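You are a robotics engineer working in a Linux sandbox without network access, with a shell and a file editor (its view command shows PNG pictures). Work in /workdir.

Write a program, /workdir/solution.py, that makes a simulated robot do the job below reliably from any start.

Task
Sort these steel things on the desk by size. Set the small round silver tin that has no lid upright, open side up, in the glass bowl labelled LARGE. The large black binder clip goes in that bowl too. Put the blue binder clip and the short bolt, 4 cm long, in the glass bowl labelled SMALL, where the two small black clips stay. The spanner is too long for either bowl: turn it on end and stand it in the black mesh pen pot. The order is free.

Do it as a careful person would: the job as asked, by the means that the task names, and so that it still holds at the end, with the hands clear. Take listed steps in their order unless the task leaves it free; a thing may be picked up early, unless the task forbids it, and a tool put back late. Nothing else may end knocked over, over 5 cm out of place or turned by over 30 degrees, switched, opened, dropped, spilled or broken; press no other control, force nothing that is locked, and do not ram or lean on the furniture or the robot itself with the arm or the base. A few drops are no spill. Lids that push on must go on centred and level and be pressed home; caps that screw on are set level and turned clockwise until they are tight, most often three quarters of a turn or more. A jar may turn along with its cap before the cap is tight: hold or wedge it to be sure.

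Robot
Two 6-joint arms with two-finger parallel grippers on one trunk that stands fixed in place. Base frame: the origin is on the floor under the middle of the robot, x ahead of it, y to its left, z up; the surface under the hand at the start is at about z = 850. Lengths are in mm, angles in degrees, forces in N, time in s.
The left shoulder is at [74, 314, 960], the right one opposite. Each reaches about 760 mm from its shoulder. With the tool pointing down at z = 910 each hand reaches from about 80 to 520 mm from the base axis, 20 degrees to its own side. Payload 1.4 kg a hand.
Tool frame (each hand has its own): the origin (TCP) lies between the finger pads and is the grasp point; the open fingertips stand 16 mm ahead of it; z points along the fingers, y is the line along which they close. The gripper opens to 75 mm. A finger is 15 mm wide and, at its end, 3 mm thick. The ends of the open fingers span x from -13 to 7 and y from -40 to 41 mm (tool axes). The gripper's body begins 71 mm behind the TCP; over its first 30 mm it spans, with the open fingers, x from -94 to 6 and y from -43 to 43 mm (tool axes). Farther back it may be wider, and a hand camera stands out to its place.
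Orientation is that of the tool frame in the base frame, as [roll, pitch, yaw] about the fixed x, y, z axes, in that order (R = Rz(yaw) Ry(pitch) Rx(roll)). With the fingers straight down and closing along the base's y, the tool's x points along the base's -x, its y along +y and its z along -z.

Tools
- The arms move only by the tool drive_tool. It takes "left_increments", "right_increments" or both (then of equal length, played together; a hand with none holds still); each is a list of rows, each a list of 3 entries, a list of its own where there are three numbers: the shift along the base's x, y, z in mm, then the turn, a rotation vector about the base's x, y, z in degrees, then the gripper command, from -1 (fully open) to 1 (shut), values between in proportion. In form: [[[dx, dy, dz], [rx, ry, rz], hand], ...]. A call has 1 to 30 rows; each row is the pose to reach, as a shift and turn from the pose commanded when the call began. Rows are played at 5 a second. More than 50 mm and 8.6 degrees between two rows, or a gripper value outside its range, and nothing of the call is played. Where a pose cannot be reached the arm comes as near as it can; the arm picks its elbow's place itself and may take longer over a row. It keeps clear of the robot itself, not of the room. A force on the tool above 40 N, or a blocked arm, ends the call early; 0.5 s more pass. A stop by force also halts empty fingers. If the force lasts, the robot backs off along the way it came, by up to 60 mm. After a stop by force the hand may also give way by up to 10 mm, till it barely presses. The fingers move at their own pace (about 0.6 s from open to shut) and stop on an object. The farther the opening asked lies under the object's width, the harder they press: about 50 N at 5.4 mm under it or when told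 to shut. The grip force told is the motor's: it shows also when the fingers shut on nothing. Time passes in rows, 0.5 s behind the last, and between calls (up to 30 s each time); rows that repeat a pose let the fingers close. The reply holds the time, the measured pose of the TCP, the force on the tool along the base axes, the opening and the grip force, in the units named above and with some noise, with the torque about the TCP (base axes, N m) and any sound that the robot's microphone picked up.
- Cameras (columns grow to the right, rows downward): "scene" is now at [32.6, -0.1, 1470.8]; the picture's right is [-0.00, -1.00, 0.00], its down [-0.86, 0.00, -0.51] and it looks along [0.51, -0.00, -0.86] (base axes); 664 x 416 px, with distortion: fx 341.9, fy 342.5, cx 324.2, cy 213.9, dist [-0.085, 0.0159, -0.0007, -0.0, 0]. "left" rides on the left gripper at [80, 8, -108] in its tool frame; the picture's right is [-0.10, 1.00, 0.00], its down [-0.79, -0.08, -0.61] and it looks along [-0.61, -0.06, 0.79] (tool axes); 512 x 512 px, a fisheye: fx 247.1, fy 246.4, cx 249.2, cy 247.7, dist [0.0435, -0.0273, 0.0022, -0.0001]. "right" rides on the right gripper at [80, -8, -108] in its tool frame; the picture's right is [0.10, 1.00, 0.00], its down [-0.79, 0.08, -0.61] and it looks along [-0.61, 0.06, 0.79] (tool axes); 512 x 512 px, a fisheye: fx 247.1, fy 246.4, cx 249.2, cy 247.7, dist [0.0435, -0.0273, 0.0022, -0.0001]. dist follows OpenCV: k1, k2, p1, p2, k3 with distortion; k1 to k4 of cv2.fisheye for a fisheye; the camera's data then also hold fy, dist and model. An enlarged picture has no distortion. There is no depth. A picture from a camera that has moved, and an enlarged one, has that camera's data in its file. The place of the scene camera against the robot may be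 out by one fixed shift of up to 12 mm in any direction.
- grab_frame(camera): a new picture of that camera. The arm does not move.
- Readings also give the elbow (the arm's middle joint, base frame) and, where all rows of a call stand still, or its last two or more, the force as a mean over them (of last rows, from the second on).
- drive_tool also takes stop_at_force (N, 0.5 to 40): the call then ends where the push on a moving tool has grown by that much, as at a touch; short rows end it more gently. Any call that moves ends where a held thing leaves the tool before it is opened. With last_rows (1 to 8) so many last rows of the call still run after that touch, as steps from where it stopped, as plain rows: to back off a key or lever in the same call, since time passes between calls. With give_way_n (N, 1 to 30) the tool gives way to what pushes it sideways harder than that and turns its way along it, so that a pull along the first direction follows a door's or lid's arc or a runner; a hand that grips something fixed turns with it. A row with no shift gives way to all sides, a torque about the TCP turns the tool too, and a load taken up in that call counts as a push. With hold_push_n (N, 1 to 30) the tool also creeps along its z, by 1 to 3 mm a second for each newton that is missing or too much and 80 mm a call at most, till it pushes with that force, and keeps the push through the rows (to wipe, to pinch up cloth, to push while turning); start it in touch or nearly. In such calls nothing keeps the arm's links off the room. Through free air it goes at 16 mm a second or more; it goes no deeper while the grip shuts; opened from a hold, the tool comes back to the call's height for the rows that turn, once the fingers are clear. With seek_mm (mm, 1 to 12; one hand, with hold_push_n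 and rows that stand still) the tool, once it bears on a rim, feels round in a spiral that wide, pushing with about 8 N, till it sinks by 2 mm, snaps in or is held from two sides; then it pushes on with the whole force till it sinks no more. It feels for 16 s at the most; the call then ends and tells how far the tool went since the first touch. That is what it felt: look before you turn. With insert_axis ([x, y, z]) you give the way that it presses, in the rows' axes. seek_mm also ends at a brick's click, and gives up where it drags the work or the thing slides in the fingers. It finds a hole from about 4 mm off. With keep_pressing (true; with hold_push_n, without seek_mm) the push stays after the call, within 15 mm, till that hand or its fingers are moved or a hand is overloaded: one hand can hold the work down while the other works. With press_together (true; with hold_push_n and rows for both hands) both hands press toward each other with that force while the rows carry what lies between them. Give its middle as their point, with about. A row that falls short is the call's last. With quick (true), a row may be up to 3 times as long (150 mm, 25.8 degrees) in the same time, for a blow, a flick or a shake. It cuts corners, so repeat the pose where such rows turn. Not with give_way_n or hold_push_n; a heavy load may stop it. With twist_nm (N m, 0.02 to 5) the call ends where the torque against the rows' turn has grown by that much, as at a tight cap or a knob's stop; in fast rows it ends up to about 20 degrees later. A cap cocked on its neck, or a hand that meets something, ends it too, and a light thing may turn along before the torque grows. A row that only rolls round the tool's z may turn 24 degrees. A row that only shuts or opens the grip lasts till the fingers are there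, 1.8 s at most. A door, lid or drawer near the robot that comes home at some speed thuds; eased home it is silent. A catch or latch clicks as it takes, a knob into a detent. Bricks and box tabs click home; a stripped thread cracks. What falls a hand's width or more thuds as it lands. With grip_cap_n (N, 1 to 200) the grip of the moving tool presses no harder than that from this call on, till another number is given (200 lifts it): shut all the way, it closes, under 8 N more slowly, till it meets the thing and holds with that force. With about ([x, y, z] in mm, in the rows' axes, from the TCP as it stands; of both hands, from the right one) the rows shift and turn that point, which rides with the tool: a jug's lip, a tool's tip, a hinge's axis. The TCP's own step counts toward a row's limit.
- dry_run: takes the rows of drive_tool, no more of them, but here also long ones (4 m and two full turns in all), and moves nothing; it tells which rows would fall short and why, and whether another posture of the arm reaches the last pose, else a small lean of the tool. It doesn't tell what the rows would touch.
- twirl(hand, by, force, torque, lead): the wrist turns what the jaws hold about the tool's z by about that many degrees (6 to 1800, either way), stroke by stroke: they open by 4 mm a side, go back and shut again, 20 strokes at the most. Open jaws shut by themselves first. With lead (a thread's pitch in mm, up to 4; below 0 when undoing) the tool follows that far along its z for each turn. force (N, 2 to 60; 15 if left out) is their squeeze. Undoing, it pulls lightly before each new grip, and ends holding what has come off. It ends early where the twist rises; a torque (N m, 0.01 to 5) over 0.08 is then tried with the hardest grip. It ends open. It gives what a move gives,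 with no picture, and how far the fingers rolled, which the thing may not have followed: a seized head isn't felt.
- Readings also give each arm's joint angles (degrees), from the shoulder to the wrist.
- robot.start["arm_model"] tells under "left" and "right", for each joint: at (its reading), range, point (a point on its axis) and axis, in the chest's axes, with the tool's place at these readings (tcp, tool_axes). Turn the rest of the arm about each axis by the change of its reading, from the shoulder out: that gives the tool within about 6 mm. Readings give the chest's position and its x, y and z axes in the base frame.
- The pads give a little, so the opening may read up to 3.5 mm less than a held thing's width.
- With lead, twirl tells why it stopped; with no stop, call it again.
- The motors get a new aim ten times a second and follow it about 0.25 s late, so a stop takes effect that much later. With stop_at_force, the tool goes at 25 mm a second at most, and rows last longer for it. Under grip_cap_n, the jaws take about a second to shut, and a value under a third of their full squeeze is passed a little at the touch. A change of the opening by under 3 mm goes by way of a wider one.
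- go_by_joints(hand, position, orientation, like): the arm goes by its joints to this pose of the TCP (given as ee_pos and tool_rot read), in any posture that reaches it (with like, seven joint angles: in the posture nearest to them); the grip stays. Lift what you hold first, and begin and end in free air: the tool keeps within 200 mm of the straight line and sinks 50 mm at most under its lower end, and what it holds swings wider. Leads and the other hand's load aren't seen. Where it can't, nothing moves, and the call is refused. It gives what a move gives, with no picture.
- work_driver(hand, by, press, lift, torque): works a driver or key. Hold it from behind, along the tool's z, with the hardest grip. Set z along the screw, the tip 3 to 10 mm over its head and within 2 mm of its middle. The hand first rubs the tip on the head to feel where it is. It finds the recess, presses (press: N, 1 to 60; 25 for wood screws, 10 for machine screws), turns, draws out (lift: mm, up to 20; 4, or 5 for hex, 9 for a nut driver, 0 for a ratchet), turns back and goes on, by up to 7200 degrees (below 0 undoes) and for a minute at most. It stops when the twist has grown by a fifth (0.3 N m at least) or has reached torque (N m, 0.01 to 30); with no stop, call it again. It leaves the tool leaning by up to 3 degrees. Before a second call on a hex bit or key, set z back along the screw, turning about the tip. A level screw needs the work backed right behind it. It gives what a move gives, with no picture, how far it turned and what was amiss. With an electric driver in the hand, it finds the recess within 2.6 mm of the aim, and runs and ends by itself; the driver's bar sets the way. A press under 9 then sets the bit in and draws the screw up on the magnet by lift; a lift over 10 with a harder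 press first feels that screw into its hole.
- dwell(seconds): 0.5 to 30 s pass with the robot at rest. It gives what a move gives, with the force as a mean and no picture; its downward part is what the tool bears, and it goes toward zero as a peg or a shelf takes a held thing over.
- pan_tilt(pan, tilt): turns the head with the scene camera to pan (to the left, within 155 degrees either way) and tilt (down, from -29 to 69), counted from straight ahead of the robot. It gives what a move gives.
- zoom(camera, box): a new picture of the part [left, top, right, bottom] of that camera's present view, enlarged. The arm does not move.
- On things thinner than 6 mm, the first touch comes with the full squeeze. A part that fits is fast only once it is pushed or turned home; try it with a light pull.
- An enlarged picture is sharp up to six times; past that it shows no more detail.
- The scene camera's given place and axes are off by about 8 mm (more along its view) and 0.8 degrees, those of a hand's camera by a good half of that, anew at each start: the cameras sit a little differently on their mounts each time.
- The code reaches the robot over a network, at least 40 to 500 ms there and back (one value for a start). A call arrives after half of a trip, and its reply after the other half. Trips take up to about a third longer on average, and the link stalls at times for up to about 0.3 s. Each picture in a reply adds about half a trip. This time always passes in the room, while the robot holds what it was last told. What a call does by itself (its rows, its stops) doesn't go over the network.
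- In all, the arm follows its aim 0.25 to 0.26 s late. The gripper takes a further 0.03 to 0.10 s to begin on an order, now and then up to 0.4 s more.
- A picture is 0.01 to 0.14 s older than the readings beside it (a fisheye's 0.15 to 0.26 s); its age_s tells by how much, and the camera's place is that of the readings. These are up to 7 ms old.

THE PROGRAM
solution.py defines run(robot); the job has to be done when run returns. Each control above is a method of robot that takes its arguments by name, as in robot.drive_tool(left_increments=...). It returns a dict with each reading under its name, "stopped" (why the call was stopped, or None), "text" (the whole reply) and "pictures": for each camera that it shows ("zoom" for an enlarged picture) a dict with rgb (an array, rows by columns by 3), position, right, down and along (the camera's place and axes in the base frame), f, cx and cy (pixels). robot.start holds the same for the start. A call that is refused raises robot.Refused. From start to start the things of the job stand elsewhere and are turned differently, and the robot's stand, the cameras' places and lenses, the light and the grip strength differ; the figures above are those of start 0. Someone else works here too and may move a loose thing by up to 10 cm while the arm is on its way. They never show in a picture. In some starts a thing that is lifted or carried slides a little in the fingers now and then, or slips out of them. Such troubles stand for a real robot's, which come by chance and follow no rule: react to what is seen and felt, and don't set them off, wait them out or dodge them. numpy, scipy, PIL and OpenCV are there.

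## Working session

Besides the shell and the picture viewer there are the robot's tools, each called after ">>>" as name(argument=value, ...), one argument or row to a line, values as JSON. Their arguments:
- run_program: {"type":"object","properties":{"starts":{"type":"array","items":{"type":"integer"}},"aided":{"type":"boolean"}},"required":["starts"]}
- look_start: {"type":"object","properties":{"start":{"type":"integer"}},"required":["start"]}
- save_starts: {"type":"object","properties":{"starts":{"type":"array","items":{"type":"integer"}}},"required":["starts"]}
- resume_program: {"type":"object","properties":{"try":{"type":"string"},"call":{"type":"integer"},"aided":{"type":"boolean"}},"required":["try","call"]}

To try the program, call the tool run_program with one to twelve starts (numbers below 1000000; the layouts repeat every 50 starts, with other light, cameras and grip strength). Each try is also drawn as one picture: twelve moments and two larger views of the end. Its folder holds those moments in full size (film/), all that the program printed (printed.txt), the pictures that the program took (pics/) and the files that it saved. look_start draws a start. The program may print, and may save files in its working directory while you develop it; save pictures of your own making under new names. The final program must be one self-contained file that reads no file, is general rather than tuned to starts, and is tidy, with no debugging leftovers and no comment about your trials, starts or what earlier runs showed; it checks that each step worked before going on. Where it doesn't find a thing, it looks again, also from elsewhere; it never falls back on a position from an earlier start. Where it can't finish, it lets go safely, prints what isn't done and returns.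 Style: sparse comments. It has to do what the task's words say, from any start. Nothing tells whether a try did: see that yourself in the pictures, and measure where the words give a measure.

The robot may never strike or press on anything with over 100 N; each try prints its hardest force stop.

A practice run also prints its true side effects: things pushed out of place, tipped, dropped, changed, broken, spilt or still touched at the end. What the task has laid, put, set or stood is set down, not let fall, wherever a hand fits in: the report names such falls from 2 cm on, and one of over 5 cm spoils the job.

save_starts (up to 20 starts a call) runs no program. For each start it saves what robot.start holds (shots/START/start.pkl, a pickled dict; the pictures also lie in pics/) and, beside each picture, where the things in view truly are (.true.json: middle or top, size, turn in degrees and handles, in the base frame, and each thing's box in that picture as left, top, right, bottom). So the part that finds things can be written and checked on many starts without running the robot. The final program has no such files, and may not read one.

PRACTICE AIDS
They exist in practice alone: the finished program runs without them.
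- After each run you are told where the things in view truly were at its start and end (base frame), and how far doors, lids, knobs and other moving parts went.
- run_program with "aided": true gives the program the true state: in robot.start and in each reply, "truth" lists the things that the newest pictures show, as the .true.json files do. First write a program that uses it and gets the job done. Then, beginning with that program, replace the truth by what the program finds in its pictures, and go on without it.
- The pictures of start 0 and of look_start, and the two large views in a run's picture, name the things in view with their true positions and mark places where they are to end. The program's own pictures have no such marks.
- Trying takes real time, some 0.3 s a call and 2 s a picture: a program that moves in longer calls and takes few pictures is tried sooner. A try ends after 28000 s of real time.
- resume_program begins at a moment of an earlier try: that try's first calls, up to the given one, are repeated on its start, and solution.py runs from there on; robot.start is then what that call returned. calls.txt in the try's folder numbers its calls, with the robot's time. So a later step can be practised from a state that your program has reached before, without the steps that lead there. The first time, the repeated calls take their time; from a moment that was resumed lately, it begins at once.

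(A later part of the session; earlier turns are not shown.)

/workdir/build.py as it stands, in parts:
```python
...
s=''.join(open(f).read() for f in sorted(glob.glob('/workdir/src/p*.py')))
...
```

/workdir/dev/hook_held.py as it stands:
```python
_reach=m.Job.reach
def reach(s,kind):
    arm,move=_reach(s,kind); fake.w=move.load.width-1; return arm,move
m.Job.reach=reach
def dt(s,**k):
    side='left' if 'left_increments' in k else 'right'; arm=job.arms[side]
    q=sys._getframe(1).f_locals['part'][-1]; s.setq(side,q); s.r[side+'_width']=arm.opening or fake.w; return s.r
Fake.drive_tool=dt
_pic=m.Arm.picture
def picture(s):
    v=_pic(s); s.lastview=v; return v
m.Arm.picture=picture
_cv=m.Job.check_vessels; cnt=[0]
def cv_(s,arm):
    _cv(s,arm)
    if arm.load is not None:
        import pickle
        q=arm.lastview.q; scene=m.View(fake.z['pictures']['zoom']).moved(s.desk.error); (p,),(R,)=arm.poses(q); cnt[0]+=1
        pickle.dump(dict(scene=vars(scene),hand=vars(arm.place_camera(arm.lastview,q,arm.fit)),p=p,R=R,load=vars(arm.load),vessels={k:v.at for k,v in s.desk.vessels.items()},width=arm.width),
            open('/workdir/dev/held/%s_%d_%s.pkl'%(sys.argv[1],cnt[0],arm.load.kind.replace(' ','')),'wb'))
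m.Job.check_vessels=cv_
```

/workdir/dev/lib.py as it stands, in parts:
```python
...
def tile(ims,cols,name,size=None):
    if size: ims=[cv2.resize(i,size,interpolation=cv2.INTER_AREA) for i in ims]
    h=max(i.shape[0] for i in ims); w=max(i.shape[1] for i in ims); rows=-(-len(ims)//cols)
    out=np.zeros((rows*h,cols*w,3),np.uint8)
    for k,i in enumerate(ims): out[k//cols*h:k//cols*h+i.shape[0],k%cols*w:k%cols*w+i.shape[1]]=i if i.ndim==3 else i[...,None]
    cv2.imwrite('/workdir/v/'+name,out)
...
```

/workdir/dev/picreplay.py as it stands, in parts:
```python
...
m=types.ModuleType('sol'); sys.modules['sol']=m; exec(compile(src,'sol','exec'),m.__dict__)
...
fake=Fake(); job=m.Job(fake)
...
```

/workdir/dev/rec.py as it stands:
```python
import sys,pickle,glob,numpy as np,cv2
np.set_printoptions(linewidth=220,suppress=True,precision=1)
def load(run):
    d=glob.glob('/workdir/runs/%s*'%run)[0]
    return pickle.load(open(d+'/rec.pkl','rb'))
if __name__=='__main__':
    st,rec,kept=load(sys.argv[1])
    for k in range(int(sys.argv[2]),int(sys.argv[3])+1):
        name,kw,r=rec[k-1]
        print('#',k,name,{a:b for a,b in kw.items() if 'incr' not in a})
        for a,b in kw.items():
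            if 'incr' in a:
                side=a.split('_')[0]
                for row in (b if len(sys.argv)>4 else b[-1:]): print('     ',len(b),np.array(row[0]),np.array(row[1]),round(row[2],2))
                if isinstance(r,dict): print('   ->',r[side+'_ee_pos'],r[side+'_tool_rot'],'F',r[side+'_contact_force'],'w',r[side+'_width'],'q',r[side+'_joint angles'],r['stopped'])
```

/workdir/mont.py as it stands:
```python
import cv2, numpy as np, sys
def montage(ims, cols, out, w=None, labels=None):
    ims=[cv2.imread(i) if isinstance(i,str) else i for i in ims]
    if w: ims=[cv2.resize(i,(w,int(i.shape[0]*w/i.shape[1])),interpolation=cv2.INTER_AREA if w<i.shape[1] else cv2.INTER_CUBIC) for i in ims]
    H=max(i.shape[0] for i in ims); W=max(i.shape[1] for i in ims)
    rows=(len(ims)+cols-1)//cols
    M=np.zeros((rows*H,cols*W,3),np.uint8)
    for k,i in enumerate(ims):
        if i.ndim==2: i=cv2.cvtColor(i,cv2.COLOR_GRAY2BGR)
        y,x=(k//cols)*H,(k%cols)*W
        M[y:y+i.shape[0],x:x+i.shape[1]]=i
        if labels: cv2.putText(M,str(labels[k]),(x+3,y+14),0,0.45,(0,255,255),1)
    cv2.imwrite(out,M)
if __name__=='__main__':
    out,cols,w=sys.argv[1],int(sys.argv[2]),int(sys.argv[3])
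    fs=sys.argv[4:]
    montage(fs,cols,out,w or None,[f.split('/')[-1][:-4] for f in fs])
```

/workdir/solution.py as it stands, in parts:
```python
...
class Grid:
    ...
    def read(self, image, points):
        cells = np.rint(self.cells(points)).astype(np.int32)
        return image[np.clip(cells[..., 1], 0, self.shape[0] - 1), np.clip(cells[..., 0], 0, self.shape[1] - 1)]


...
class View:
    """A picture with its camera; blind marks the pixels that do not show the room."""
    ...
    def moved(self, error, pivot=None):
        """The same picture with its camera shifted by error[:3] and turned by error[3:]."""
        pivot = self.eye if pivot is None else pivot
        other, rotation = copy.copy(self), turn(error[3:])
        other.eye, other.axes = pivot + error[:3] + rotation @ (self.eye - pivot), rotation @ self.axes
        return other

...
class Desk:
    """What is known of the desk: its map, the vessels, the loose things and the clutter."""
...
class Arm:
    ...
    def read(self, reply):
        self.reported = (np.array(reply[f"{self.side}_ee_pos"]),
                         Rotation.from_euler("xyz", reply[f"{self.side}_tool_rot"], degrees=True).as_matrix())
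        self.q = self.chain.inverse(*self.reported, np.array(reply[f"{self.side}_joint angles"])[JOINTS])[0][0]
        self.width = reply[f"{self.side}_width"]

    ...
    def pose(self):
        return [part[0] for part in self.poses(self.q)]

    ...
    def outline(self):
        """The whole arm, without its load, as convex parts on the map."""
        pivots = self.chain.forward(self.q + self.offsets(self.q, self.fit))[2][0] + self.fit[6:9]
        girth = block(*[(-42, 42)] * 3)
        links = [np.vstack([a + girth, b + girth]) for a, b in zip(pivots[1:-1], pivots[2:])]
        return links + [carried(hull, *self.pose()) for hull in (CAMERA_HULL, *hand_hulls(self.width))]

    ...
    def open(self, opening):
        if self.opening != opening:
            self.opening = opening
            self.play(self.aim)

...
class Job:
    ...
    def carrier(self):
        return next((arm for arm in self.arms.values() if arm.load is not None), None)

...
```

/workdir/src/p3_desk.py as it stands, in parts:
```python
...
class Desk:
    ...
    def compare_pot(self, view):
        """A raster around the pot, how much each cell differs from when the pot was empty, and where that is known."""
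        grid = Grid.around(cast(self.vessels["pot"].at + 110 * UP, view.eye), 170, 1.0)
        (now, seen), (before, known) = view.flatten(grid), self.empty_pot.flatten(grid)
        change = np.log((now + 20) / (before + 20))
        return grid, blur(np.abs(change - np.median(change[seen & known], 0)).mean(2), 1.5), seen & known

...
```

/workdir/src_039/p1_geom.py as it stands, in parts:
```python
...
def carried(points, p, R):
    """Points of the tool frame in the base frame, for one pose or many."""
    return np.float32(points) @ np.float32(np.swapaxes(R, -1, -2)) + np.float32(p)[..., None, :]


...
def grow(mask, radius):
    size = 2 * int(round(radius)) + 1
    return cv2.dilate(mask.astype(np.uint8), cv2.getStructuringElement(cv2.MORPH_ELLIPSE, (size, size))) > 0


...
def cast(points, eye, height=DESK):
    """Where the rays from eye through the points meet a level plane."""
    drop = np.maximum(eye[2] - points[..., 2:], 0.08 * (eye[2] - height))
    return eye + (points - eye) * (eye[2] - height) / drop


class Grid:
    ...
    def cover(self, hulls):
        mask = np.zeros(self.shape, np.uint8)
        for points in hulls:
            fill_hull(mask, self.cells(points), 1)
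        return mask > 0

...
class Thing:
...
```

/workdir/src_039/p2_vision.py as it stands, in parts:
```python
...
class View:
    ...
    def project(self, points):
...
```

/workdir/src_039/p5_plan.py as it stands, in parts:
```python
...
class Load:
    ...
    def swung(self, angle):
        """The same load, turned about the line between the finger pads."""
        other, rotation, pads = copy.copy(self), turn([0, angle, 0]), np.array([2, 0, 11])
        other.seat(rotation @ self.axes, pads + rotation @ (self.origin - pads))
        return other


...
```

View /workdir/v/a.png

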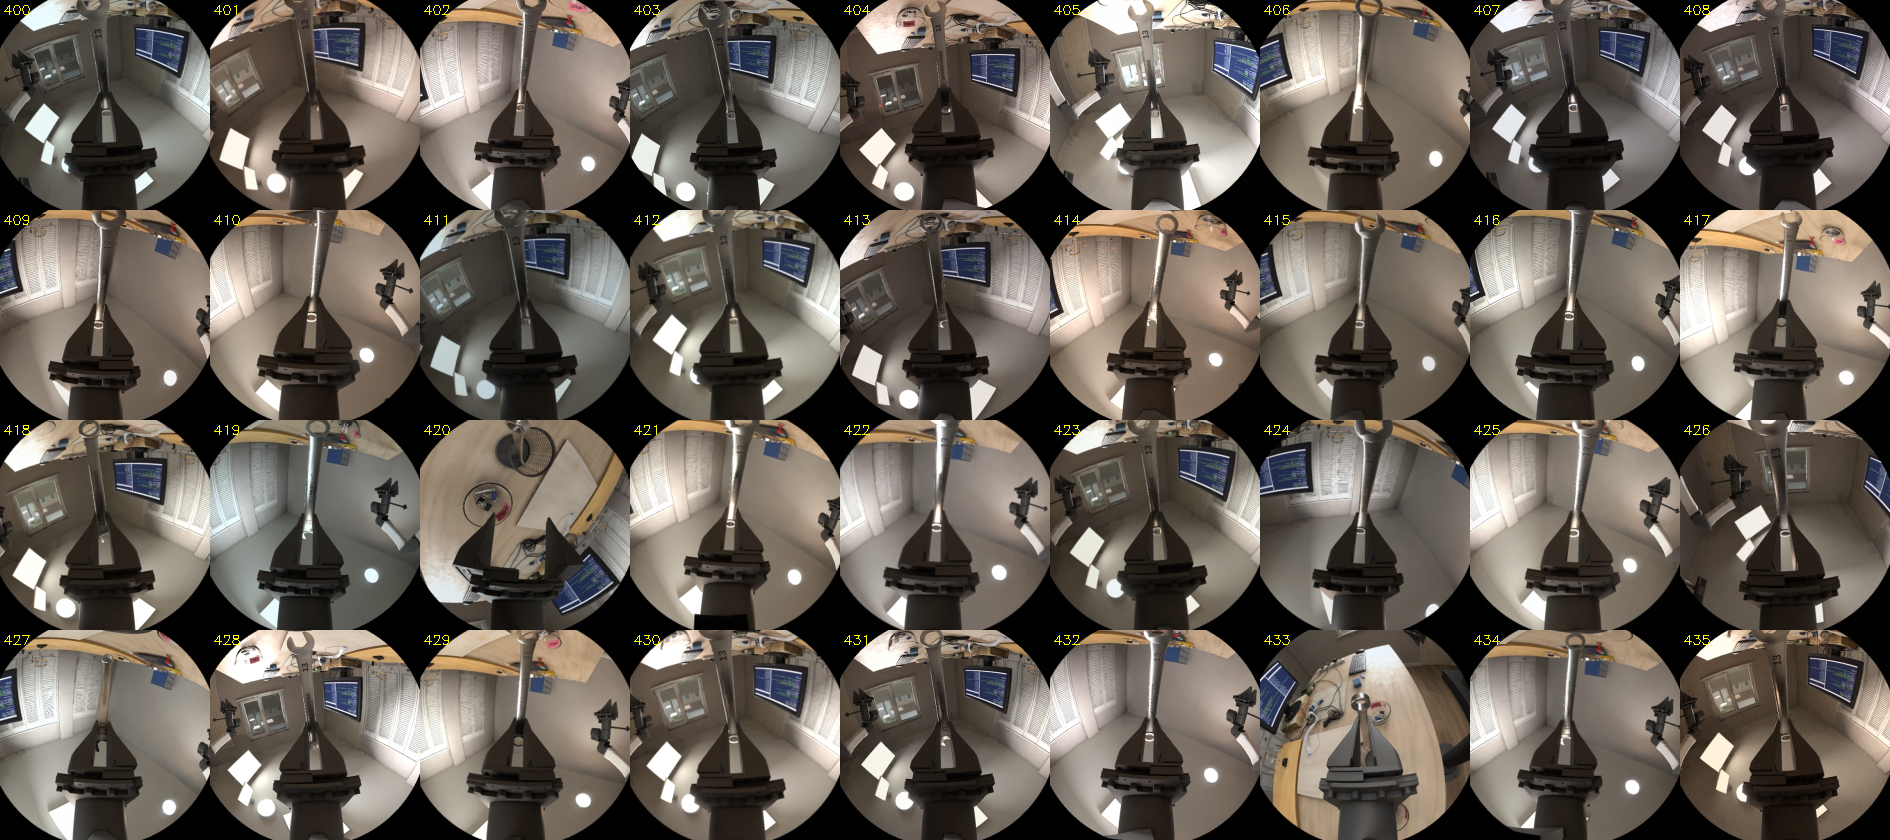

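View /workdir/v/b.png

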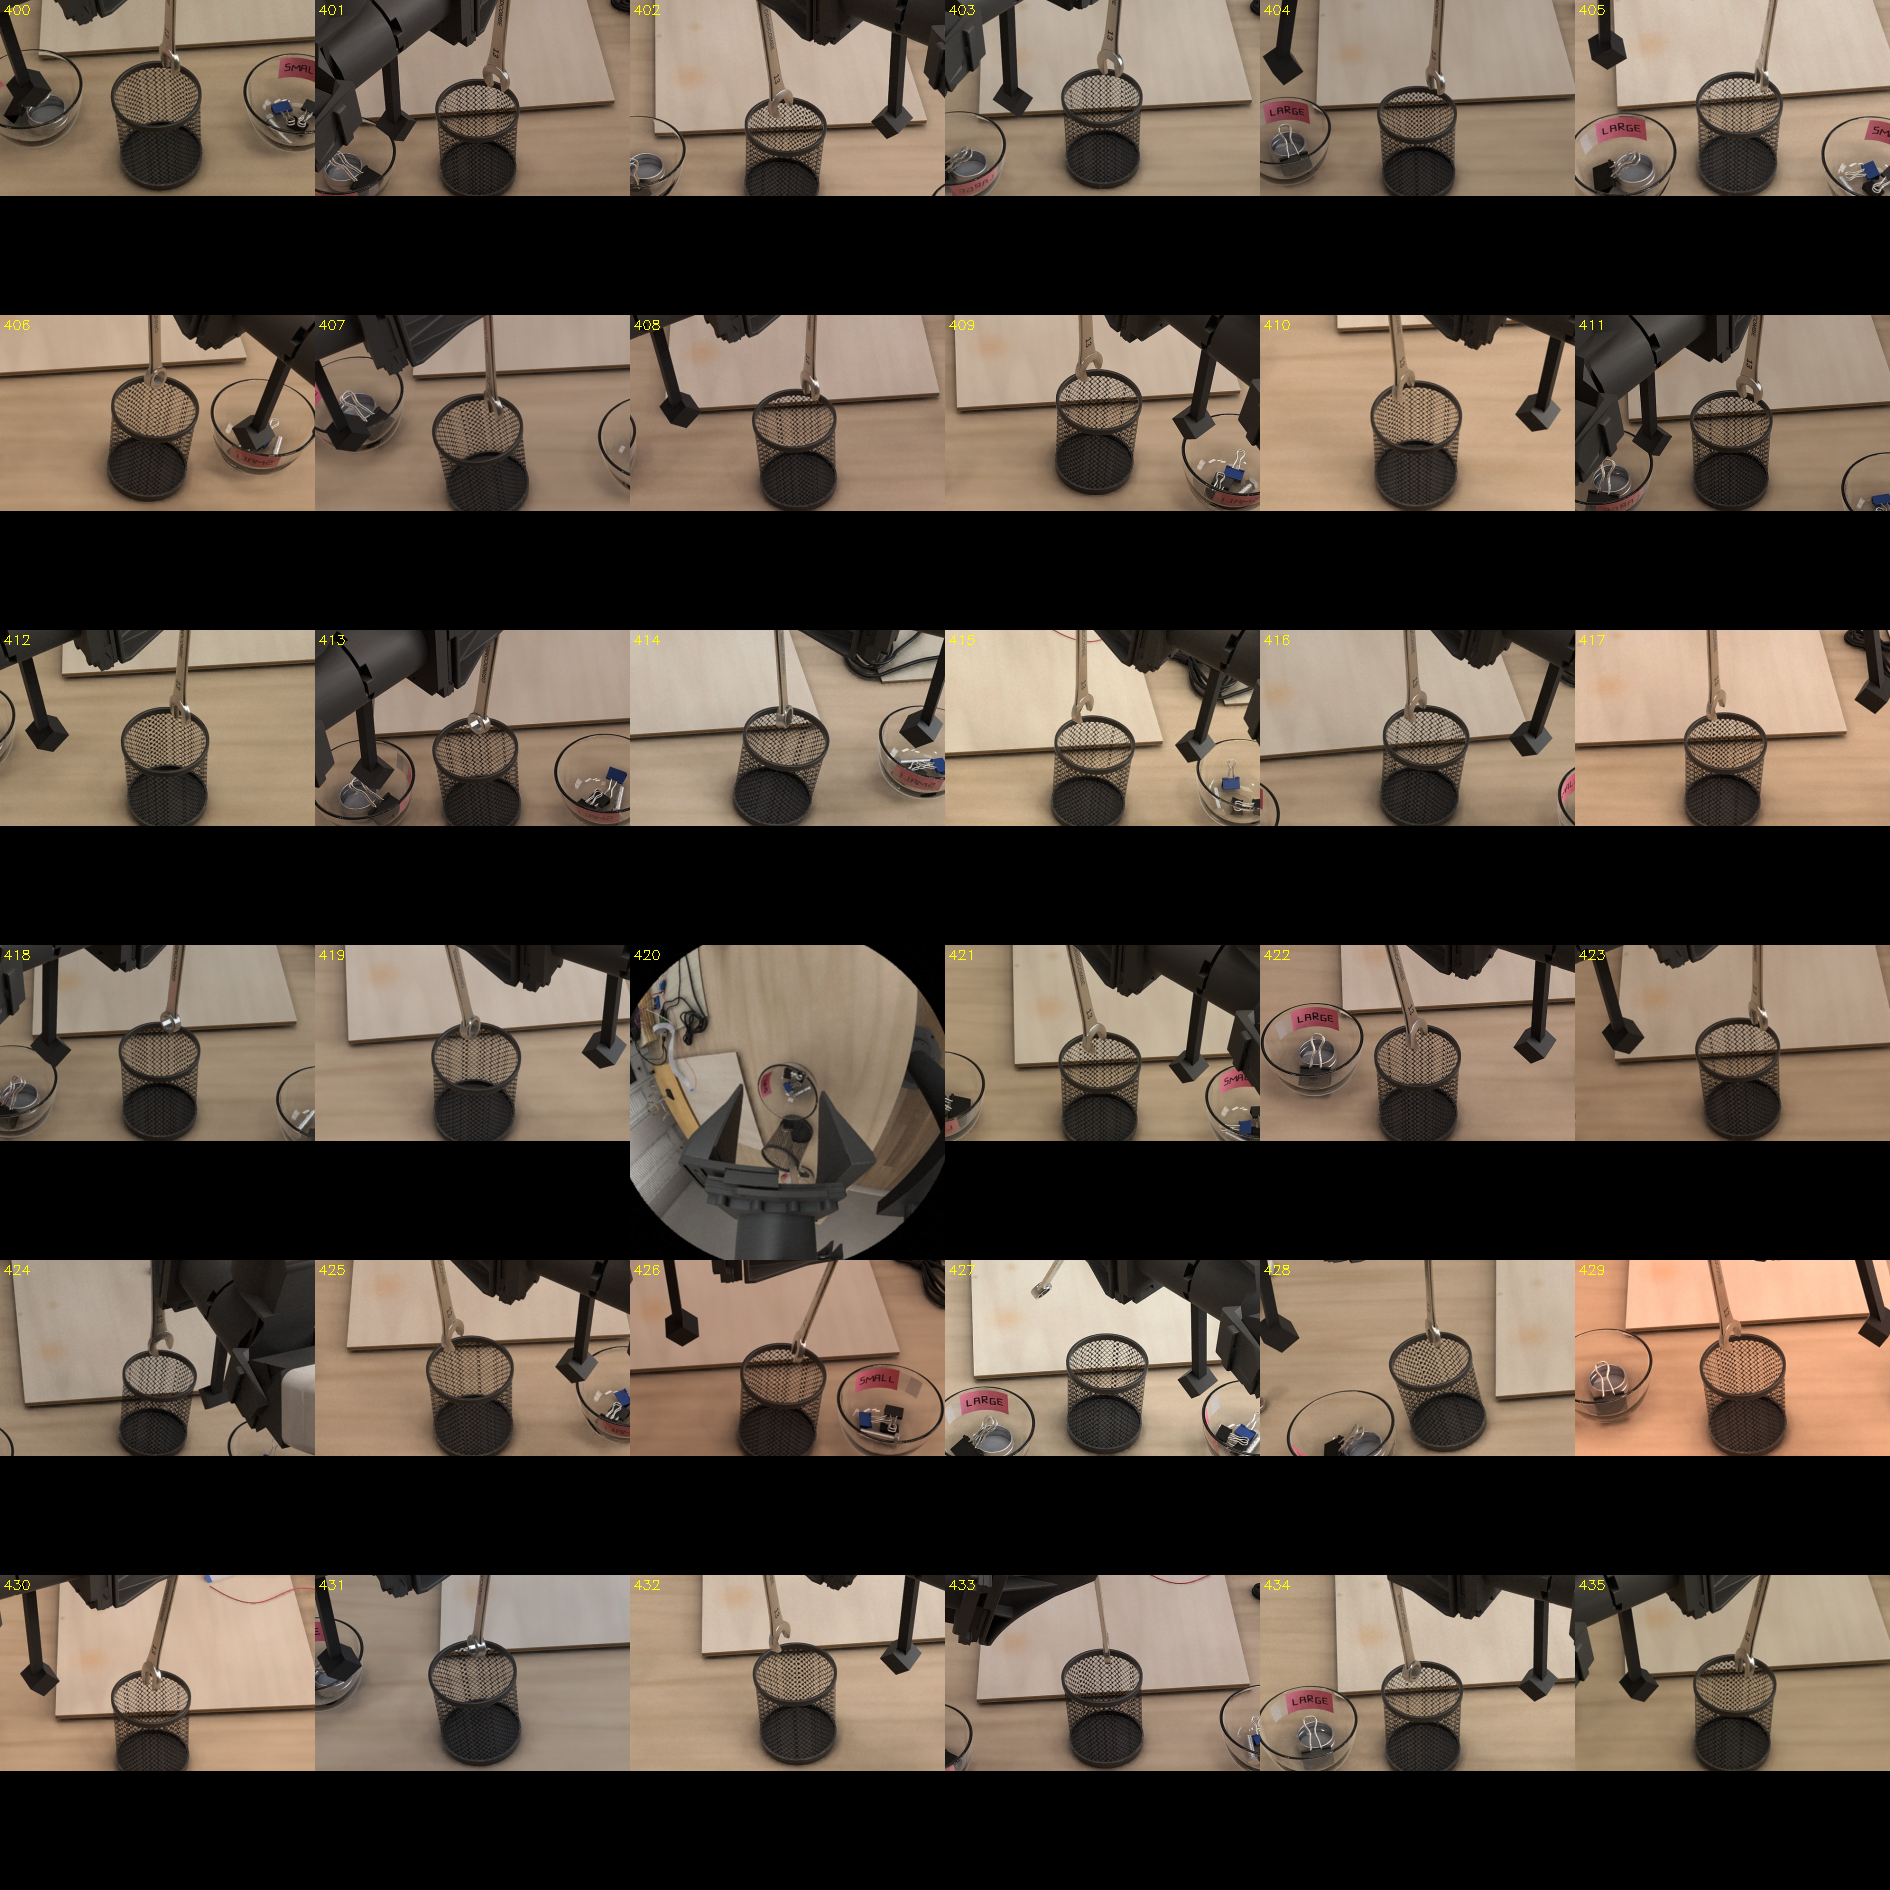

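```bash
cd /workdir; cat build.py; cp solution.py dev/sol_039.py; mv src src_tmp; cp -r src_036 src; python3 build.py; cp solution.py dev/sol_036.py; rm -r src; mv src_tmp src; cp final_039.py solution.py; mkdir -p dev/swings
cat > dev/hook_swing.py <<'E'
exec(open('/workdir/dev/hook_held.py').read().split('_cv=')[0])
import pickle
_sw=m.Desk.swing; cnt=[0]
def small(v):
    d=dict(vars(v)); d['bright']=None; return d
def sw(s,load,pose,outline):
    arm=job.carrier(); q0=arm.q; arm.q=arm.lastview.q; pose,outline=arm.pose(),arm.outline(); arm.q=q0
    wide=m.View(fake.z['pictures']['zoom']).moved(s.error)
    a=_sw(s,load,pose,outline); cnt[0]+=1
    pickle.dump(dict(view=small(m.View(fake.z['pictures']['zoom']).moved(s.error)),wide=small(wide),empty=small(s.empty_pot),pose=pose,outline=outline,load=vars(load),pot=s.vessels['pot'].at,angle=a),open('/workdir/dev/swings/%s_s%d.pkl'%(sys.argv[1],cnt[0]),'wb'))
    return a
m.Desk.swing=sw
_pc=m.Desk.pot_change
def pc(s):
    a=_pc(s)
    if s.filled: pickle.dump(dict(view=small(m.View(fake.z['pictures']['zoom']).moved(s.error)),empty=small(s.empty_pot),pot=s.vessels['pot'].at,area=a),open('/workdir/dev/swings/%s_p.pkl'%(sys.argv[1]),'wb'))
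    return a
m.Desk.pot_change=pc
E
cat > dev/collect.sh <<'E'
cd /workdir
for r in "$@"; do
  case $r in 039*) S=dev/sol_039.py;; *) S=dev/sol_036.py;; esac
  OMP_NUM_THREADS=1 OPENBLAS_NUM_THREADS=1 SOL=/workdir/$S python3 dev/picreplay.py $r - 9999 hook_swing.py > /tmp/collect_$r.txt 2>&1
done
E
A="039_start427 036_start404 037_start414 039_start428 $(cd runs; ls -d 039_* | grep -v -e 427 -e 428) 037_start412 037_start413 037_start415 037_start416"
B="036_start405 037_start417 $(cd runs; ls -d 036_* | grep -v -e 404 -e 405) 037_start418 037_start419 037_start421 037_start422 037_start423"
nohup bash dev/collect.sh $A >/dev/null 2>&1 &
nohup bash dev/collect.sh $B >/dev/null 2>&1 &
sleep 200; ls dev/swings
```

```text
import glob,sys,re
s=''.join(open(f).read() for f in sorted(glob.glob('/workdir/src/p*.py')))
if 'final' in sys.argv: s=''.join(l for l in s.splitlines(True) if not l.rstrip().endswith('#D'))
else: s+=open('/workdir/dev/devhead.py').read()
if 'drop' in sys.argv:
    kinds=[a.replace('_',' ') for a in sys.argv[sys.argv.index('drop')+2:]]
    s+='\nDROP_LOW = %s\nDROP_KINDS = %s\n'%(sys.argv[sys.argv.index('drop')+1], kinds or 'list(GOALS)')+open('/workdir/dev/drophook.py').read()
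compile(s,'solution.py','exec'); open('/workdir/solution.py','w').write(s); print(len(s.splitlines()),'lines')
1972 lines
```

```bash
cd /workdir; tail -n 5 /tmp/collect_*.txt; ps aux | grep picreplay | head; tail -n 3 /tmp/rp_036_start40*/dev.txt /tmp/rp_039_start427/dev.txt
```

```text
==> /tmp/collect_036_start400.txt <==
diverged /workdir/runs/036_start400/pics/094_left.png zoom

==> /tmp/collect_036_start401.txt <==
diverged /workdir/runs/036_start401/pics/087_left.png zoom

==> /tmp/collect_036_start402.txt <==
diverged /workdir/runs/036_start402/pics/085_left.png zoom

==> /tmp/collect_036_start403.txt <==
diverged /workdir/runs/036_start403/pics/087_left.png zoom

==> /tmp/collect_036_start404.txt <==
diverged /workdir/runs/036_start404/pics/085_left.png zoom

==> /tmp/collect_036_start405.txt <==
diverged /workdir/runs/036_start405/pics/089_left.png zoom

==> /tmp/collect_036_start406.txt <==
diverged /workdir/runs/036_start406/pics/085_left.png zoom

==> /tmp/collect_036_start407.txt <==
diverged /workdir/runs/036_start407/pics/090_left.png zoom

==> /tmp/collect_036_start408.txt <==
diverged /workdir/runs/036_start408/pics/085_left.png zoom

==> /tmp/collect_036_start409.txt <==
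diverged /workdir/runs/036_start409/pics/090_left.png zoom

==> /tmp/collect_036_start410.txt <==

==> /tmp/collect_037_start414.txt <==
diverged /workdir/runs/037_start414/pics/080_left.png zoom

==> /tmp/collect_037_start417.txt <==
diverged /workdir/runs/037_start417/pics/085_left.png zoom

==> /tmp/collect_039_start424.txt <==
diverged /workdir/runs/039_start424/pics/089_left.png zoom

==> /tmp/collect_039_start425.txt <==
diverged /workdir/runs/039_start425/pics/089_left.png zoom

==> /tmp/collect_039_start426.txt <==
diverged /workdir/runs/039_start426/pics/092_left.png zoom

==> /tmp/collect_039_start427.txt <==
diverged /workdir/runs/039_start427/pics/084_left.png zoom

==> /tmp/collect_039_start428.txt <==
diverged /workdir/runs/039_start428/pics/087_left.png zoom

==> /tmp/collect_039_start429.txt <==
diverged /workdir/runs/039_start429/pics/086_left.png zoom

==> /tmp/collect_039_start430.txt <==
diverged /workdir/runs/039_start430/pics/090_left.png zoom

==> /tmp/collect_039_start431.txt <==
agent    14595  0.0  0.0   4320  2664 ?        S    13:58   0:00 grep picreplay
==> /tmp/rp_036_start400/dev.txt <==
#0        search spanner [([370.0, 125.0], 0.61, np.float64(0.0))]
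#0        search bolt [([370.0, -99.0], 0.45, np.float64(0.0))]
#0    empty 0

==> /tmp/rp_036_start401/dev.txt <==
#0        search spanner [([381.0, 33.0], 0.6, np.float64(0.0))]
#0        search bolt [([504.0, -113.0], 0.47, np.float64(0.0))]
#0    empty 0

==> /tmp/rp_036_start402/dev.txt <==
#0        search spanner [([479.0, 8.0], 0.57, np.float64(0.0))]
#0        search bolt [([422.0, -255.0], 0.45, np.float64(0.0))]
#0    empty 0

==> /tmp/rp_036_start403/dev.txt <==
#0        search spanner [([452.0, 43.0], 0.64, np.float64(0.0))]
#0        search bolt [([501.0, -143.0], 0.41, np.float64(0.0))]
#0    empty 0

==> /tmp/rp_036_start404/dev.txt <==
#0        search spanner [([522.0, 20.0], 0.57, np.float64(0.0))]
#0        search bolt [([464.0, -73.0], 0.42, np.float64(0.0))]
#0    empty 0

==> /tmp/rp_036_start405/dev.txt <==
#0        search spanner [([382.0, -3.0], 0.6, np.float64(0.0))]
#0        search bolt [([379.0, -218.0], 0.42, np.float64(0.0))]
#0    empty 0

==> /tmp/rp_036_start406/dev.txt <==
#0        search spanner [([418.0, 29.0], 0.58, np.float64(0.0))]
#0        search bolt [([452.0, -145.0], 0.41, np.float64(0.0))]
#0    empty 14004

==> /tmp/rp_036_start407/dev.txt <==
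#0        search spanner [([371.0, 102.0], 0.6, np.float64(0.0))]
#0        search bolt [([397.0, -22.0], 0.45, np.float64(0.0))]
#0    empty 0

==> /tmp/rp_036_start408/dev.txt <==
#0        search spanner [([434.0, 50.0], 0.6, np.float64(0.0))]
#0        search bolt [([584.0, -62.0], 0.43, np.float64(0.0))]
#0    empty 0

==> /tmp/rp_036_start409/dev.txt <==
#0        search spanner [([426.0, -15.0], 0.59, np.float64(0.0))]
#0        search bolt [([423.0, -174.0], 0.43, np.float64(0.0)), ([641.0, -584.0], 0.15, np.float64(0.03))]
#0    empty 0

==> /tmp/rp_039_start427/dev.txt <==
#0        search spanner [([430.0, -3.0], 0.57, np.float64(0.0))]
#0        search bolt [([487.0, -159.0], 0.43, np.float64(0.0))]
#0    empty 0
```

```bash
cd /workdir; pkill -f collect.sh; pkill -f picreplay; sed -i 's/^    a=_pc(s)$/    a=_pc(s) if s.filled else 0/' dev/hook_swing.py
A="039_start427 036_start404 037_start414 039_start428 $(cd runs; ls -d 039_* | grep -v -e 427 -e 428) 037_start412 037_start413 037_start415 037_start416"
B="036_start405 037_start417 $(cd runs; ls -d 036_* | grep -v -e 404 -e 405) 037_start418 037_start419 037_start421 037_start422 037_start423"
nohup bash dev/collect.sh $A >/dev/null 2>&1 &
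nohup bash dev/collect.sh $B >/dev/null 2>&1 &
sleep 420; ls dev/swings
```

```text
036_start400_p.pkl
036_start400_s1.pkl
036_start401_p.pkl
036_start401_s1.pkl
036_start402_p.pkl
036_start402_s1.pkl
036_start403_p.pkl
036_start403_s1.pkl
036_start404_p.pkl
036_start404_s1.pkl
037_start417_p.pkl
037_start417_s1.pkl
039_start424_p.pkl
039_start424_s1.pkl
039_start425_p.pkl
039_start425_s1.pkl
039_start427_p.pkl
039_start427_s1.pkl
039_start428_p.pkl
039_start428_s1.pkl
```

```bash
cd /workdir; ls dev/swings | tr '\n' ' '; ps aux | grep -c picreplay; grep -l diverged /tmp/collect_*.txt; cmp solution.py final_039.py && echo same; grep -h swing /tmp/rp_03[679]*/dev.txt
```

```text
036_start400_p.pkl 036_start400_s1.pkl 036_start401_p.pkl 036_start401_s1.pkl 036_start402_p.pkl 036_start402_s1.pkl 036_start403_p.pkl 036_start403_s1.pkl 036_start404_p.pkl 036_start404_s1.pkl 036_start406_p.pkl 036_start406_s1.pkl 036_start407_p.pkl 036_start407_s1.pkl 036_start408_p.pkl 036_start408_s1.pkl 036_start409_p.pkl 036_start409_s1.pkl 036_start410_p.pkl 036_start410_s1.pkl 036_start411_p.pkl 036_start411_s1.pkl 037_start417_p.pkl 037_start417_s1.pkl 037_start418_p.pkl 037_start418_s1.pkl 037_start419_p.pkl 037_start419_s1.pkl 037_start421_p.pkl 037_start421_s1.pkl 039_start424_p.pkl 039_start424_s1.pkl 039_start425_p.pkl 039_start425_s1.pkl 039_start427_p.pkl 039_start427_s1.pkl 039_start428_p.pkl 039_start428_s1.pkl 039_start429_p.pkl 039_start429_s1.pkl 039_start430_p.pkl 039_start430_s1.pkl 039_start430_s2.pkl 039_start431_p.pkl 039_start431_s1.pkl 039_start432_p.pkl 039_start432_s1.pkl 039_start434_p.pkl 039_start434_s1.pkl 039_start434_s2.pkl 039_start435_p.pkl 039_start435_s1.pkl 3
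/tmp/collect_036_start405.txt
/tmp/collect_037_start414.txt
/tmp/collect_039_start426.txt
/tmp/collect_039_start433.txt
same
#0    swing -2 0.79 0.76 31
#0    swing -4 0.69 0.33 31
#0    swing -2 0.75 0.72 31
#0    swing -4 0.78 0.51 31
#0    swing -4 0.84 0.42 31
#0    swing 0 0.82 0.82 31
#0    swing -2 0.8 0.56 31
#0    swing -2 0.84 0.66 31
#0    swing -2 0.8 0.76 31
#0    swing 0 0.73 0.73 31
#0    swing -4 0.72 0.42 31
#0    swing 0 0.77 0.77 31
#0    swing -2 0.85 0.84 31
#0    swing 0 0.82 0.82 31
#0    swing -2 0.79 0.66 31
#0    swing 0 0.68 0.68 31
#0    swing -4 0.7 0.52 31
#0    swing 26 0.02 0.01 31
#0    swing 0 0.66 0.66 31
#0    swing 0 0.77 0.77 31
#0    swing -6 0.83 0.19 31
#0    swing 4 0.81 0.53 31
#0    swing -2 0.82 0.73 31
#0    swing 0 0.72 0.72 31
#0    swing -6 0.73 0.09 31
#0    swing 0 0.74 0.74 31
#0    swing -2 0.84 0.8 31
```

```bash
cd /workdir; cat > dev/sw3.py <<'E'
from lib import *
import os
def obj(cls,d):
    o=cls.__new__(cls); o.__dict__.update(d); return o
def draw(view,hulls,col=(0,255,0),im=None):
    im=np.ascontiguousarray(np.uint8(view.rgb)[...,::-1]) if im is None else im
    for h in hulls:
        cv2.polylines(im,[cv2.convexHull(np.round(view.project(h)*16).astype(np.int32))],True,col,1,cv2.LINE_AA,4)
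    return im
def cases(pat='*_s?.pkl'):
    for f in sorted(glob.glob('/workdir/dev/swings/'+pat)):
        d=pickle.load(open(f,'rb'))
        for k in ('view','empty','wide'):
            if k in d: d[k]=obj(View,d[k])
        if 'load' in d: d['load']=obj(Load,d['load'])
        yield os.path.basename(f)[9:-4],d
if __name__=='__main__':
  for name,d in cases('*427_s1.pkl'):
    desk=Desk(None); desk.vessels={'pot':Thing('pot',d['pot'])}; desk.empty_pot=d['empty']; view=d['view']
    grid,change,known=desk.compare_pot(view)
    known&=~grow(grid.cover(cast(h,view.eye) for h in d['outline']),4)
    ch=np.minimum(change,.25)*4
    for a in range(-70,71,4):
        body=grid.cover(cast(carried(h,*d['pose']),view.eye) for h in d['load'].swung(a).hulls)
        body,beside=body&known,grow(body,10)&~grow(body,3)&known
        print(a,body.sum(),beside.sum(),round(ch[body].mean()-ch[beside].mean(),2) if body.sum()>20 else '')
    ims=[]
    for v in (view,d['wide']):
        im=None
        for a,c in ((0,(0,255,0)),(-20,(255,0,0)),(-40,(0,0,255)),(-60,(0,255,255))):
            im=draw(v,[carried(h,*d['pose']) for h in d['load'].swung(a).hulls],c,im)
        ims.append(im)
    ims.append(np.uint8(ch*250*known).T[::-1,::-1])
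    tile(ims,3,'a.png'); print(d['load'].origin,d['load'].foot,d['pose'],d['pot'])
E
python3 dev/sw3.py
```

```text
-70 0 0 
-66 0 0 
-62 74 311 0.01
-58 394 567 -0.01
-54 660 824 -0.31
-50 868 1055 0.3
-46 1097 1233 0.47
-42 1340 1397 -0.17
-38 1556 1538 -0.24
-34 1789 1672 -0.03
-30 2005 1788 -0.01
-26 2207 1882 -0.01
-22 2416 1966 -0.0
-18 2591 2024 -0.0
-14 2760 2086 -0.0
-10 2880 2117 -0.0
-6 2991 2012 -0.0
-2 3056 1928 0.01
2 3037 1965 0.02
6 2909 1994 0.02
10 2752 2012 0.02
14 2575 2018 0.02
18 2350 2028 0.02
22 2103 1968 0.02
26 1868 1853 0.02
30 1581 1628 0.01
34 1312 1382 -0.02
38 1016 1170 -0.05
42 681 925 -0.06
46 357 717 -0.08
50 131 525 -0.05
54 38 260 -0.05
58 1 91 
62 0 23 
66 0 0 
70 0 0 
[36.2  0.  11.9] [122.1   0.   -4.2] [array([ 608.9,  -21.1, 1082.8]), array([[-0. , -0.6,  0.8],
       [-0.1,  0.8,  0.6],
       [-1. , -0.1, -0.1]])] [603.2 -38.7 850. ]
```

View /workdir/v/a.png

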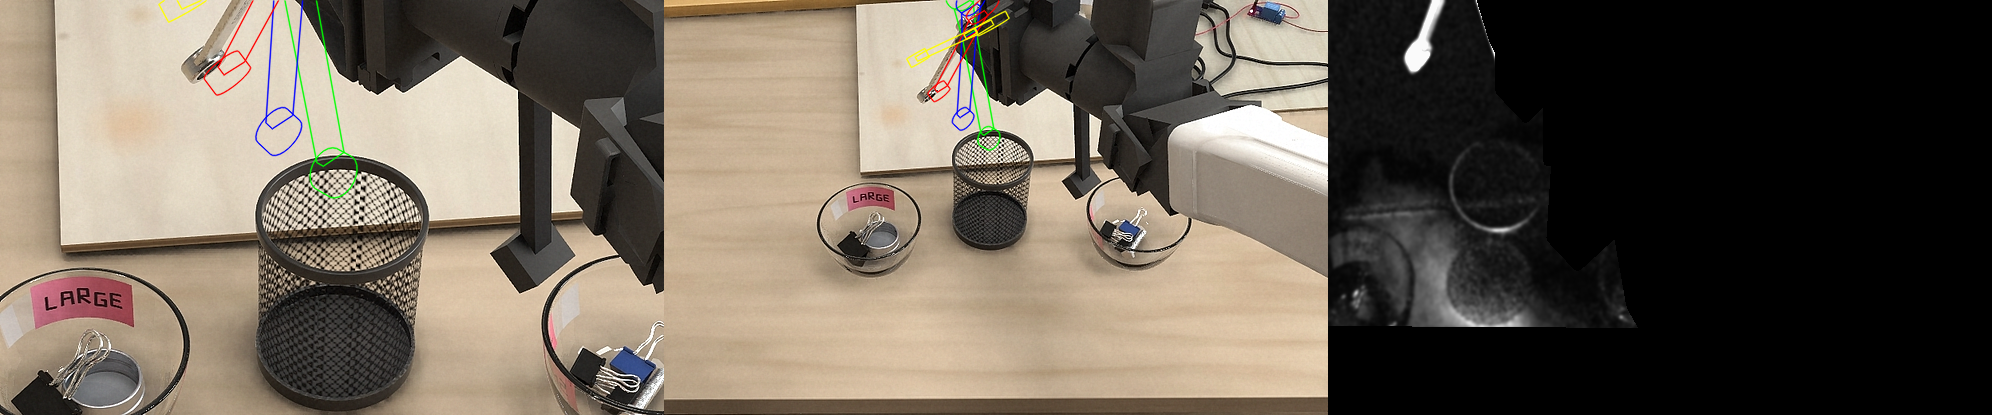

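```bash
cd /workdir; for r in runs/00[5-9]_* runs/01[0-2]_*; do echo "$r $(grep -o '"spanner": [0-9]*}' $r/solution.py | tail -1) | $(grep -A60 'pick spanner' $r/dev.txt 2>/dev/null| grep -e width -e ' set ' -e '!!' | cut -c1-110 | tr '\n' ';' | cut -c1-330)"; done; cat dev/grips.py | head -30
```

```text
runs/005_start0  | 
runs/006_start0  | 
runs/007_start1 "spanner": 200} | #454    width 13.9;#477    set c0 ypr(-30 87 0) o45 gap20 -1.7 [ 0.  -0.4 -1.7] [-0.4 -0.5  0. ] 13.9;#481 !! Not done: the blue clip.;#481 !! Not done: the large clip.;
runs/008_start1 "spanner": 0} | #283    width 13.9;#306    set c0 ypr(-0 87 0) o45 gap20 -0.4 [ 0.7  0.3 -0.4] [-0.4 -0.5 -0.1] 13.9;
runs/008_start2 "spanner": 0} | #326    width 11.5;#350    set c0 ypr(60 93 0) o45 gap25 -0.3 [ 0.3  0.2 -0.3] [ 0.1 -0.6  0.1] 11.5;
runs/008_start3 "spanner": 0} | #287    width 11.7;#302    set c0 ypr(0 93 -0) o45 gap25 49.1 [-0.7 -1.4 49.1] [ 0.2  0.7 -0.2] 11.7;#302 !! Looking again: the spanner met something on its way down.;#343    set c0 ypr(0 93 -0) o45 gap25 -4.3 [ 0.2 -0.1 -4.3] [-0.3 -0.4  0.1] 11.7;
runs/008_start4 "spanner": 0} | #290    width 11.9;#316    set c0 ypr(-30 75 0) o45 gap25 -2.0 [ 0.8 -0.2 -2. ] [-0.3 -0.7  0. ] 11.9;
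runs/008_start5 "spanner": 0} | #288    width 14.2;#305    set c0 ypr(-0 87 0) o45 gap20 56.8 [ 1.3 -0.3 56.8] [-1.  -0.9  0.1] 14.2;#305 !! Looking again: the spanner met something on its way down.;#342    set c0 ypr(-30 87 0) o45 gap20 2.0 [ 1.1 -0.3  2. ] [-0.5 -0.5  0. ] 14.2;
runs/008_start6 "spanner": 0} | #366    width 11.7;#390    set c0 ypr(30 93 -0) o45 gap25 -2.7 [ 0.6 -0.  -2.7] [ 0.2 -0.5  0. ] 11.7;
runs/009_start10 "spanner": 0} | #318    width 11.5;#345    set c0 ypr(60 93 0) o45 gap25 -0.2 [ 1.3  0.6 -0.2] [ 0.3 -0.5  0. ] 11.5;
runs/009_start11 "spanner": 0} | #304    width 0.0;#305 !! Looking again: the grip on the spanner failed.;#343    width 11.8;#369    set c11 ypr(-90 -60 4) o45 gap23 -2.5 [ 0.  -0.5 -2.5] [ 0.2 -0.2 -0.1] 11.8;
runs/009_start12 "spanner": 0} | #351    width 11.5;#380    set c0 ypr(-60 93 -0) o45 gap25 -2.5 [-0.3  0.1 -2.5] [-0.3 -0.8  0.2] 11.5;
runs/009_start5 "spanner": 0} | #331    width 11.6;#359    set c7 ypr(30 87 0) o45 gap20 -2.2 [ 0.1 -0.1 -2.2] [ 0.2 -0.5 -0. ] 11.6;
runs/009_start7 "spanner": 0} | #397    width 14.0;#424    set c0 ypr(-60 87 0) o45 gap20 -0.9 [ 0.1  0.1 -0.9] [-0.1 -0.2 -0.1] 14.0;
runs/009_start8 "spanner": 0} | #324    width 13.8;#353    set c0 ypr(-60 87 0) o45 gap20 -0.8 [ 0.6  0.  -0.8] [-0.1 -0.4  0. ] 13.8;
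runs/009_start9 "spanner": 0} | #326    width 0.0;#327 !! Looking again: the grip on the spanner failed.;#361    width 11.8;#389    set c11 ypr(80 -67 -5) o45 gap16 2.4 [0.4 0.1 2.4] [-0.1 -0.4 -0. ] 11.8;
runs/010_start0 "spanner": 200} | #320    width 14.0;#348    set c0 ypr(-60 87 0) o45 gap20 0.0 [ 0.5 -0.6  0. ] [-0.3 -0.8 -0.3] 13.9;
runs/010_start13 "spanner": 200} | 
runs/010_start14 "spanner": 200} | #308    width 11.6;#338    set c0 ypr(60 93 0) o45 gap19 -2.1 [-0.   1.3 -2.1] [ 0.3 -1.   0.2] 11.6;
runs/010_start15 "spanner": 200} | #341    width 11.9;#371    set c0 ypr(50 93 -1) o45 gap19 -1.8 [ 0.8  0.3 -1.8] [ 0.3 -1.2  0.1] 11.9;
runs/010_start16 "spanner": 200} | #327    width 14.0;#360    set c3 ypr(-90 -53 2) o45 gap17 -0.8 [ 1.   2.3 -0.8] [ 2.4 -0.9  0.2] 14.0;
runs/010_start17 "spanner": 200} | #331    width 11.8;#362    set c0 ypr(60 93 0) o45 gap19 -2.2 [-0.6  1.2 -2.2] [ 0.1 -0.3  0.1] 11.7;
runs/010_start18 "spanner": 200} | #365    width 14.2;#395    set c0 ypr(-50 85 1) o45 gap22 -1.6 [ 0.   0.1 -1.6] [ 0.  -0.4  0. ] 14.2;
runs/010_start19 "spanner": 200} | #319    width 11.8;#348    set c0 ypr(60 93 -0) o45 gap25 -0.1 [-0.2  0.8 -0.1] [ 0.4 -1.   0.2] 11.5;
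runs/011_start13 "spanner": 200} | #342    width 13.6;#371    set c2 ypr(-40 87 4) o45 gap19 -0.6 [ 1.3 -0.  -0.6] [-0.4 -0.9 -0. ] 13.6;
runs/011_start51 "spanner": 200} | #334    width 11.5;#336 !! Looking again: the left arm stopped: stopped in row 11 (left hand): the held thing left the tool; the ;
runs/011_start52 "spanner": 200} | #338    width 11.5;#367    set c3 ypr(40 87 2) o45 gap24 0.5 [-0.2  2.1  0.5] [ 0.2 -0.6  0. ] 11.5;
runs/011_start53 "spanner": 200} | #340    width 11.8;#370    set c5 ypr(-40 87 -2) o45 gap23 -4.4 [ 0.1 -1.2 -4.4] [-0.2 -0.6 -0.1] 11.8;
runs/011_start54 "spanner": 200} | #325    width 11.9;#355    set c0 ypr(-60 75 0) o45 gap25 -0.3 [ 0.9 -1.1 -0.3] [-0.5 -1.  -0.1] 11.9;
runs/011_start56 "spanner": 200} | #318    width 11.6;#347    set c0 ypr(50 93 -1) o45 gap19 -0.9 [ 0.1  0.3 -0.9] [ 0.2 -0.5  0.1] 11.6;
runs/011_start58 "spanner": 200} | #330    width 14.1;#361    set c0 ypr(-60 87 0) o45 gap20 -2.7 [ 0.3 -0.2 -2.7] [-0.2 -0.6 -0.1] 14.1;
runs/011_start63 "spanner": 200} | #337    width 14.0;#367    set c2 ypr(-40 87 4) o45 gap19 -0.8 [ 0.5 -0.8 -0.8] [-0.5 -0.7  0.1] 14.0;
runs/012_start51  | 
import glob,re
rows=[]
for f in sorted(glob.glob('/workdir/runs/0*/dev.txt')):
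    run=f.split('/')[-2]
    if int(run[:3])<11: continue
    cur=None
    for l in open(f):
        m=re.search(r'pick (.*) (left|right) c(\d+) ypr\((\S+) (\S+) (\S+)\) o(\d+) -> c(\d+)',l)
        if m: cur=[run,m[1],int(m[3]),int(m[5]),int(m[6]),int(m[7]),int(m[8])]
        m=re.search(r'nudge .*',l)
        if m: print(run,m[0][:100])
        m=re.search(r'down (\S+)',l)
        if m and cur: down=m[1]
        m=re.search(r'width (\S+)',l)
        if m and cur: rows.append(cur+[down,float(m[1])]); cur=None
W={'tin':40,'large clip':32,'blue clip':19.2,'bolt':7.2,'spanner':12.6}
print(len(rows))
for r in sorted(rows,key=lambda r:(r[1],r[2])):
    bad=not -4.5<r[-1]-W[r[1]]<5.5
    if bad or r[2]>25 or abs(r[4])>=10: print(r,'BAD'*bad)
```

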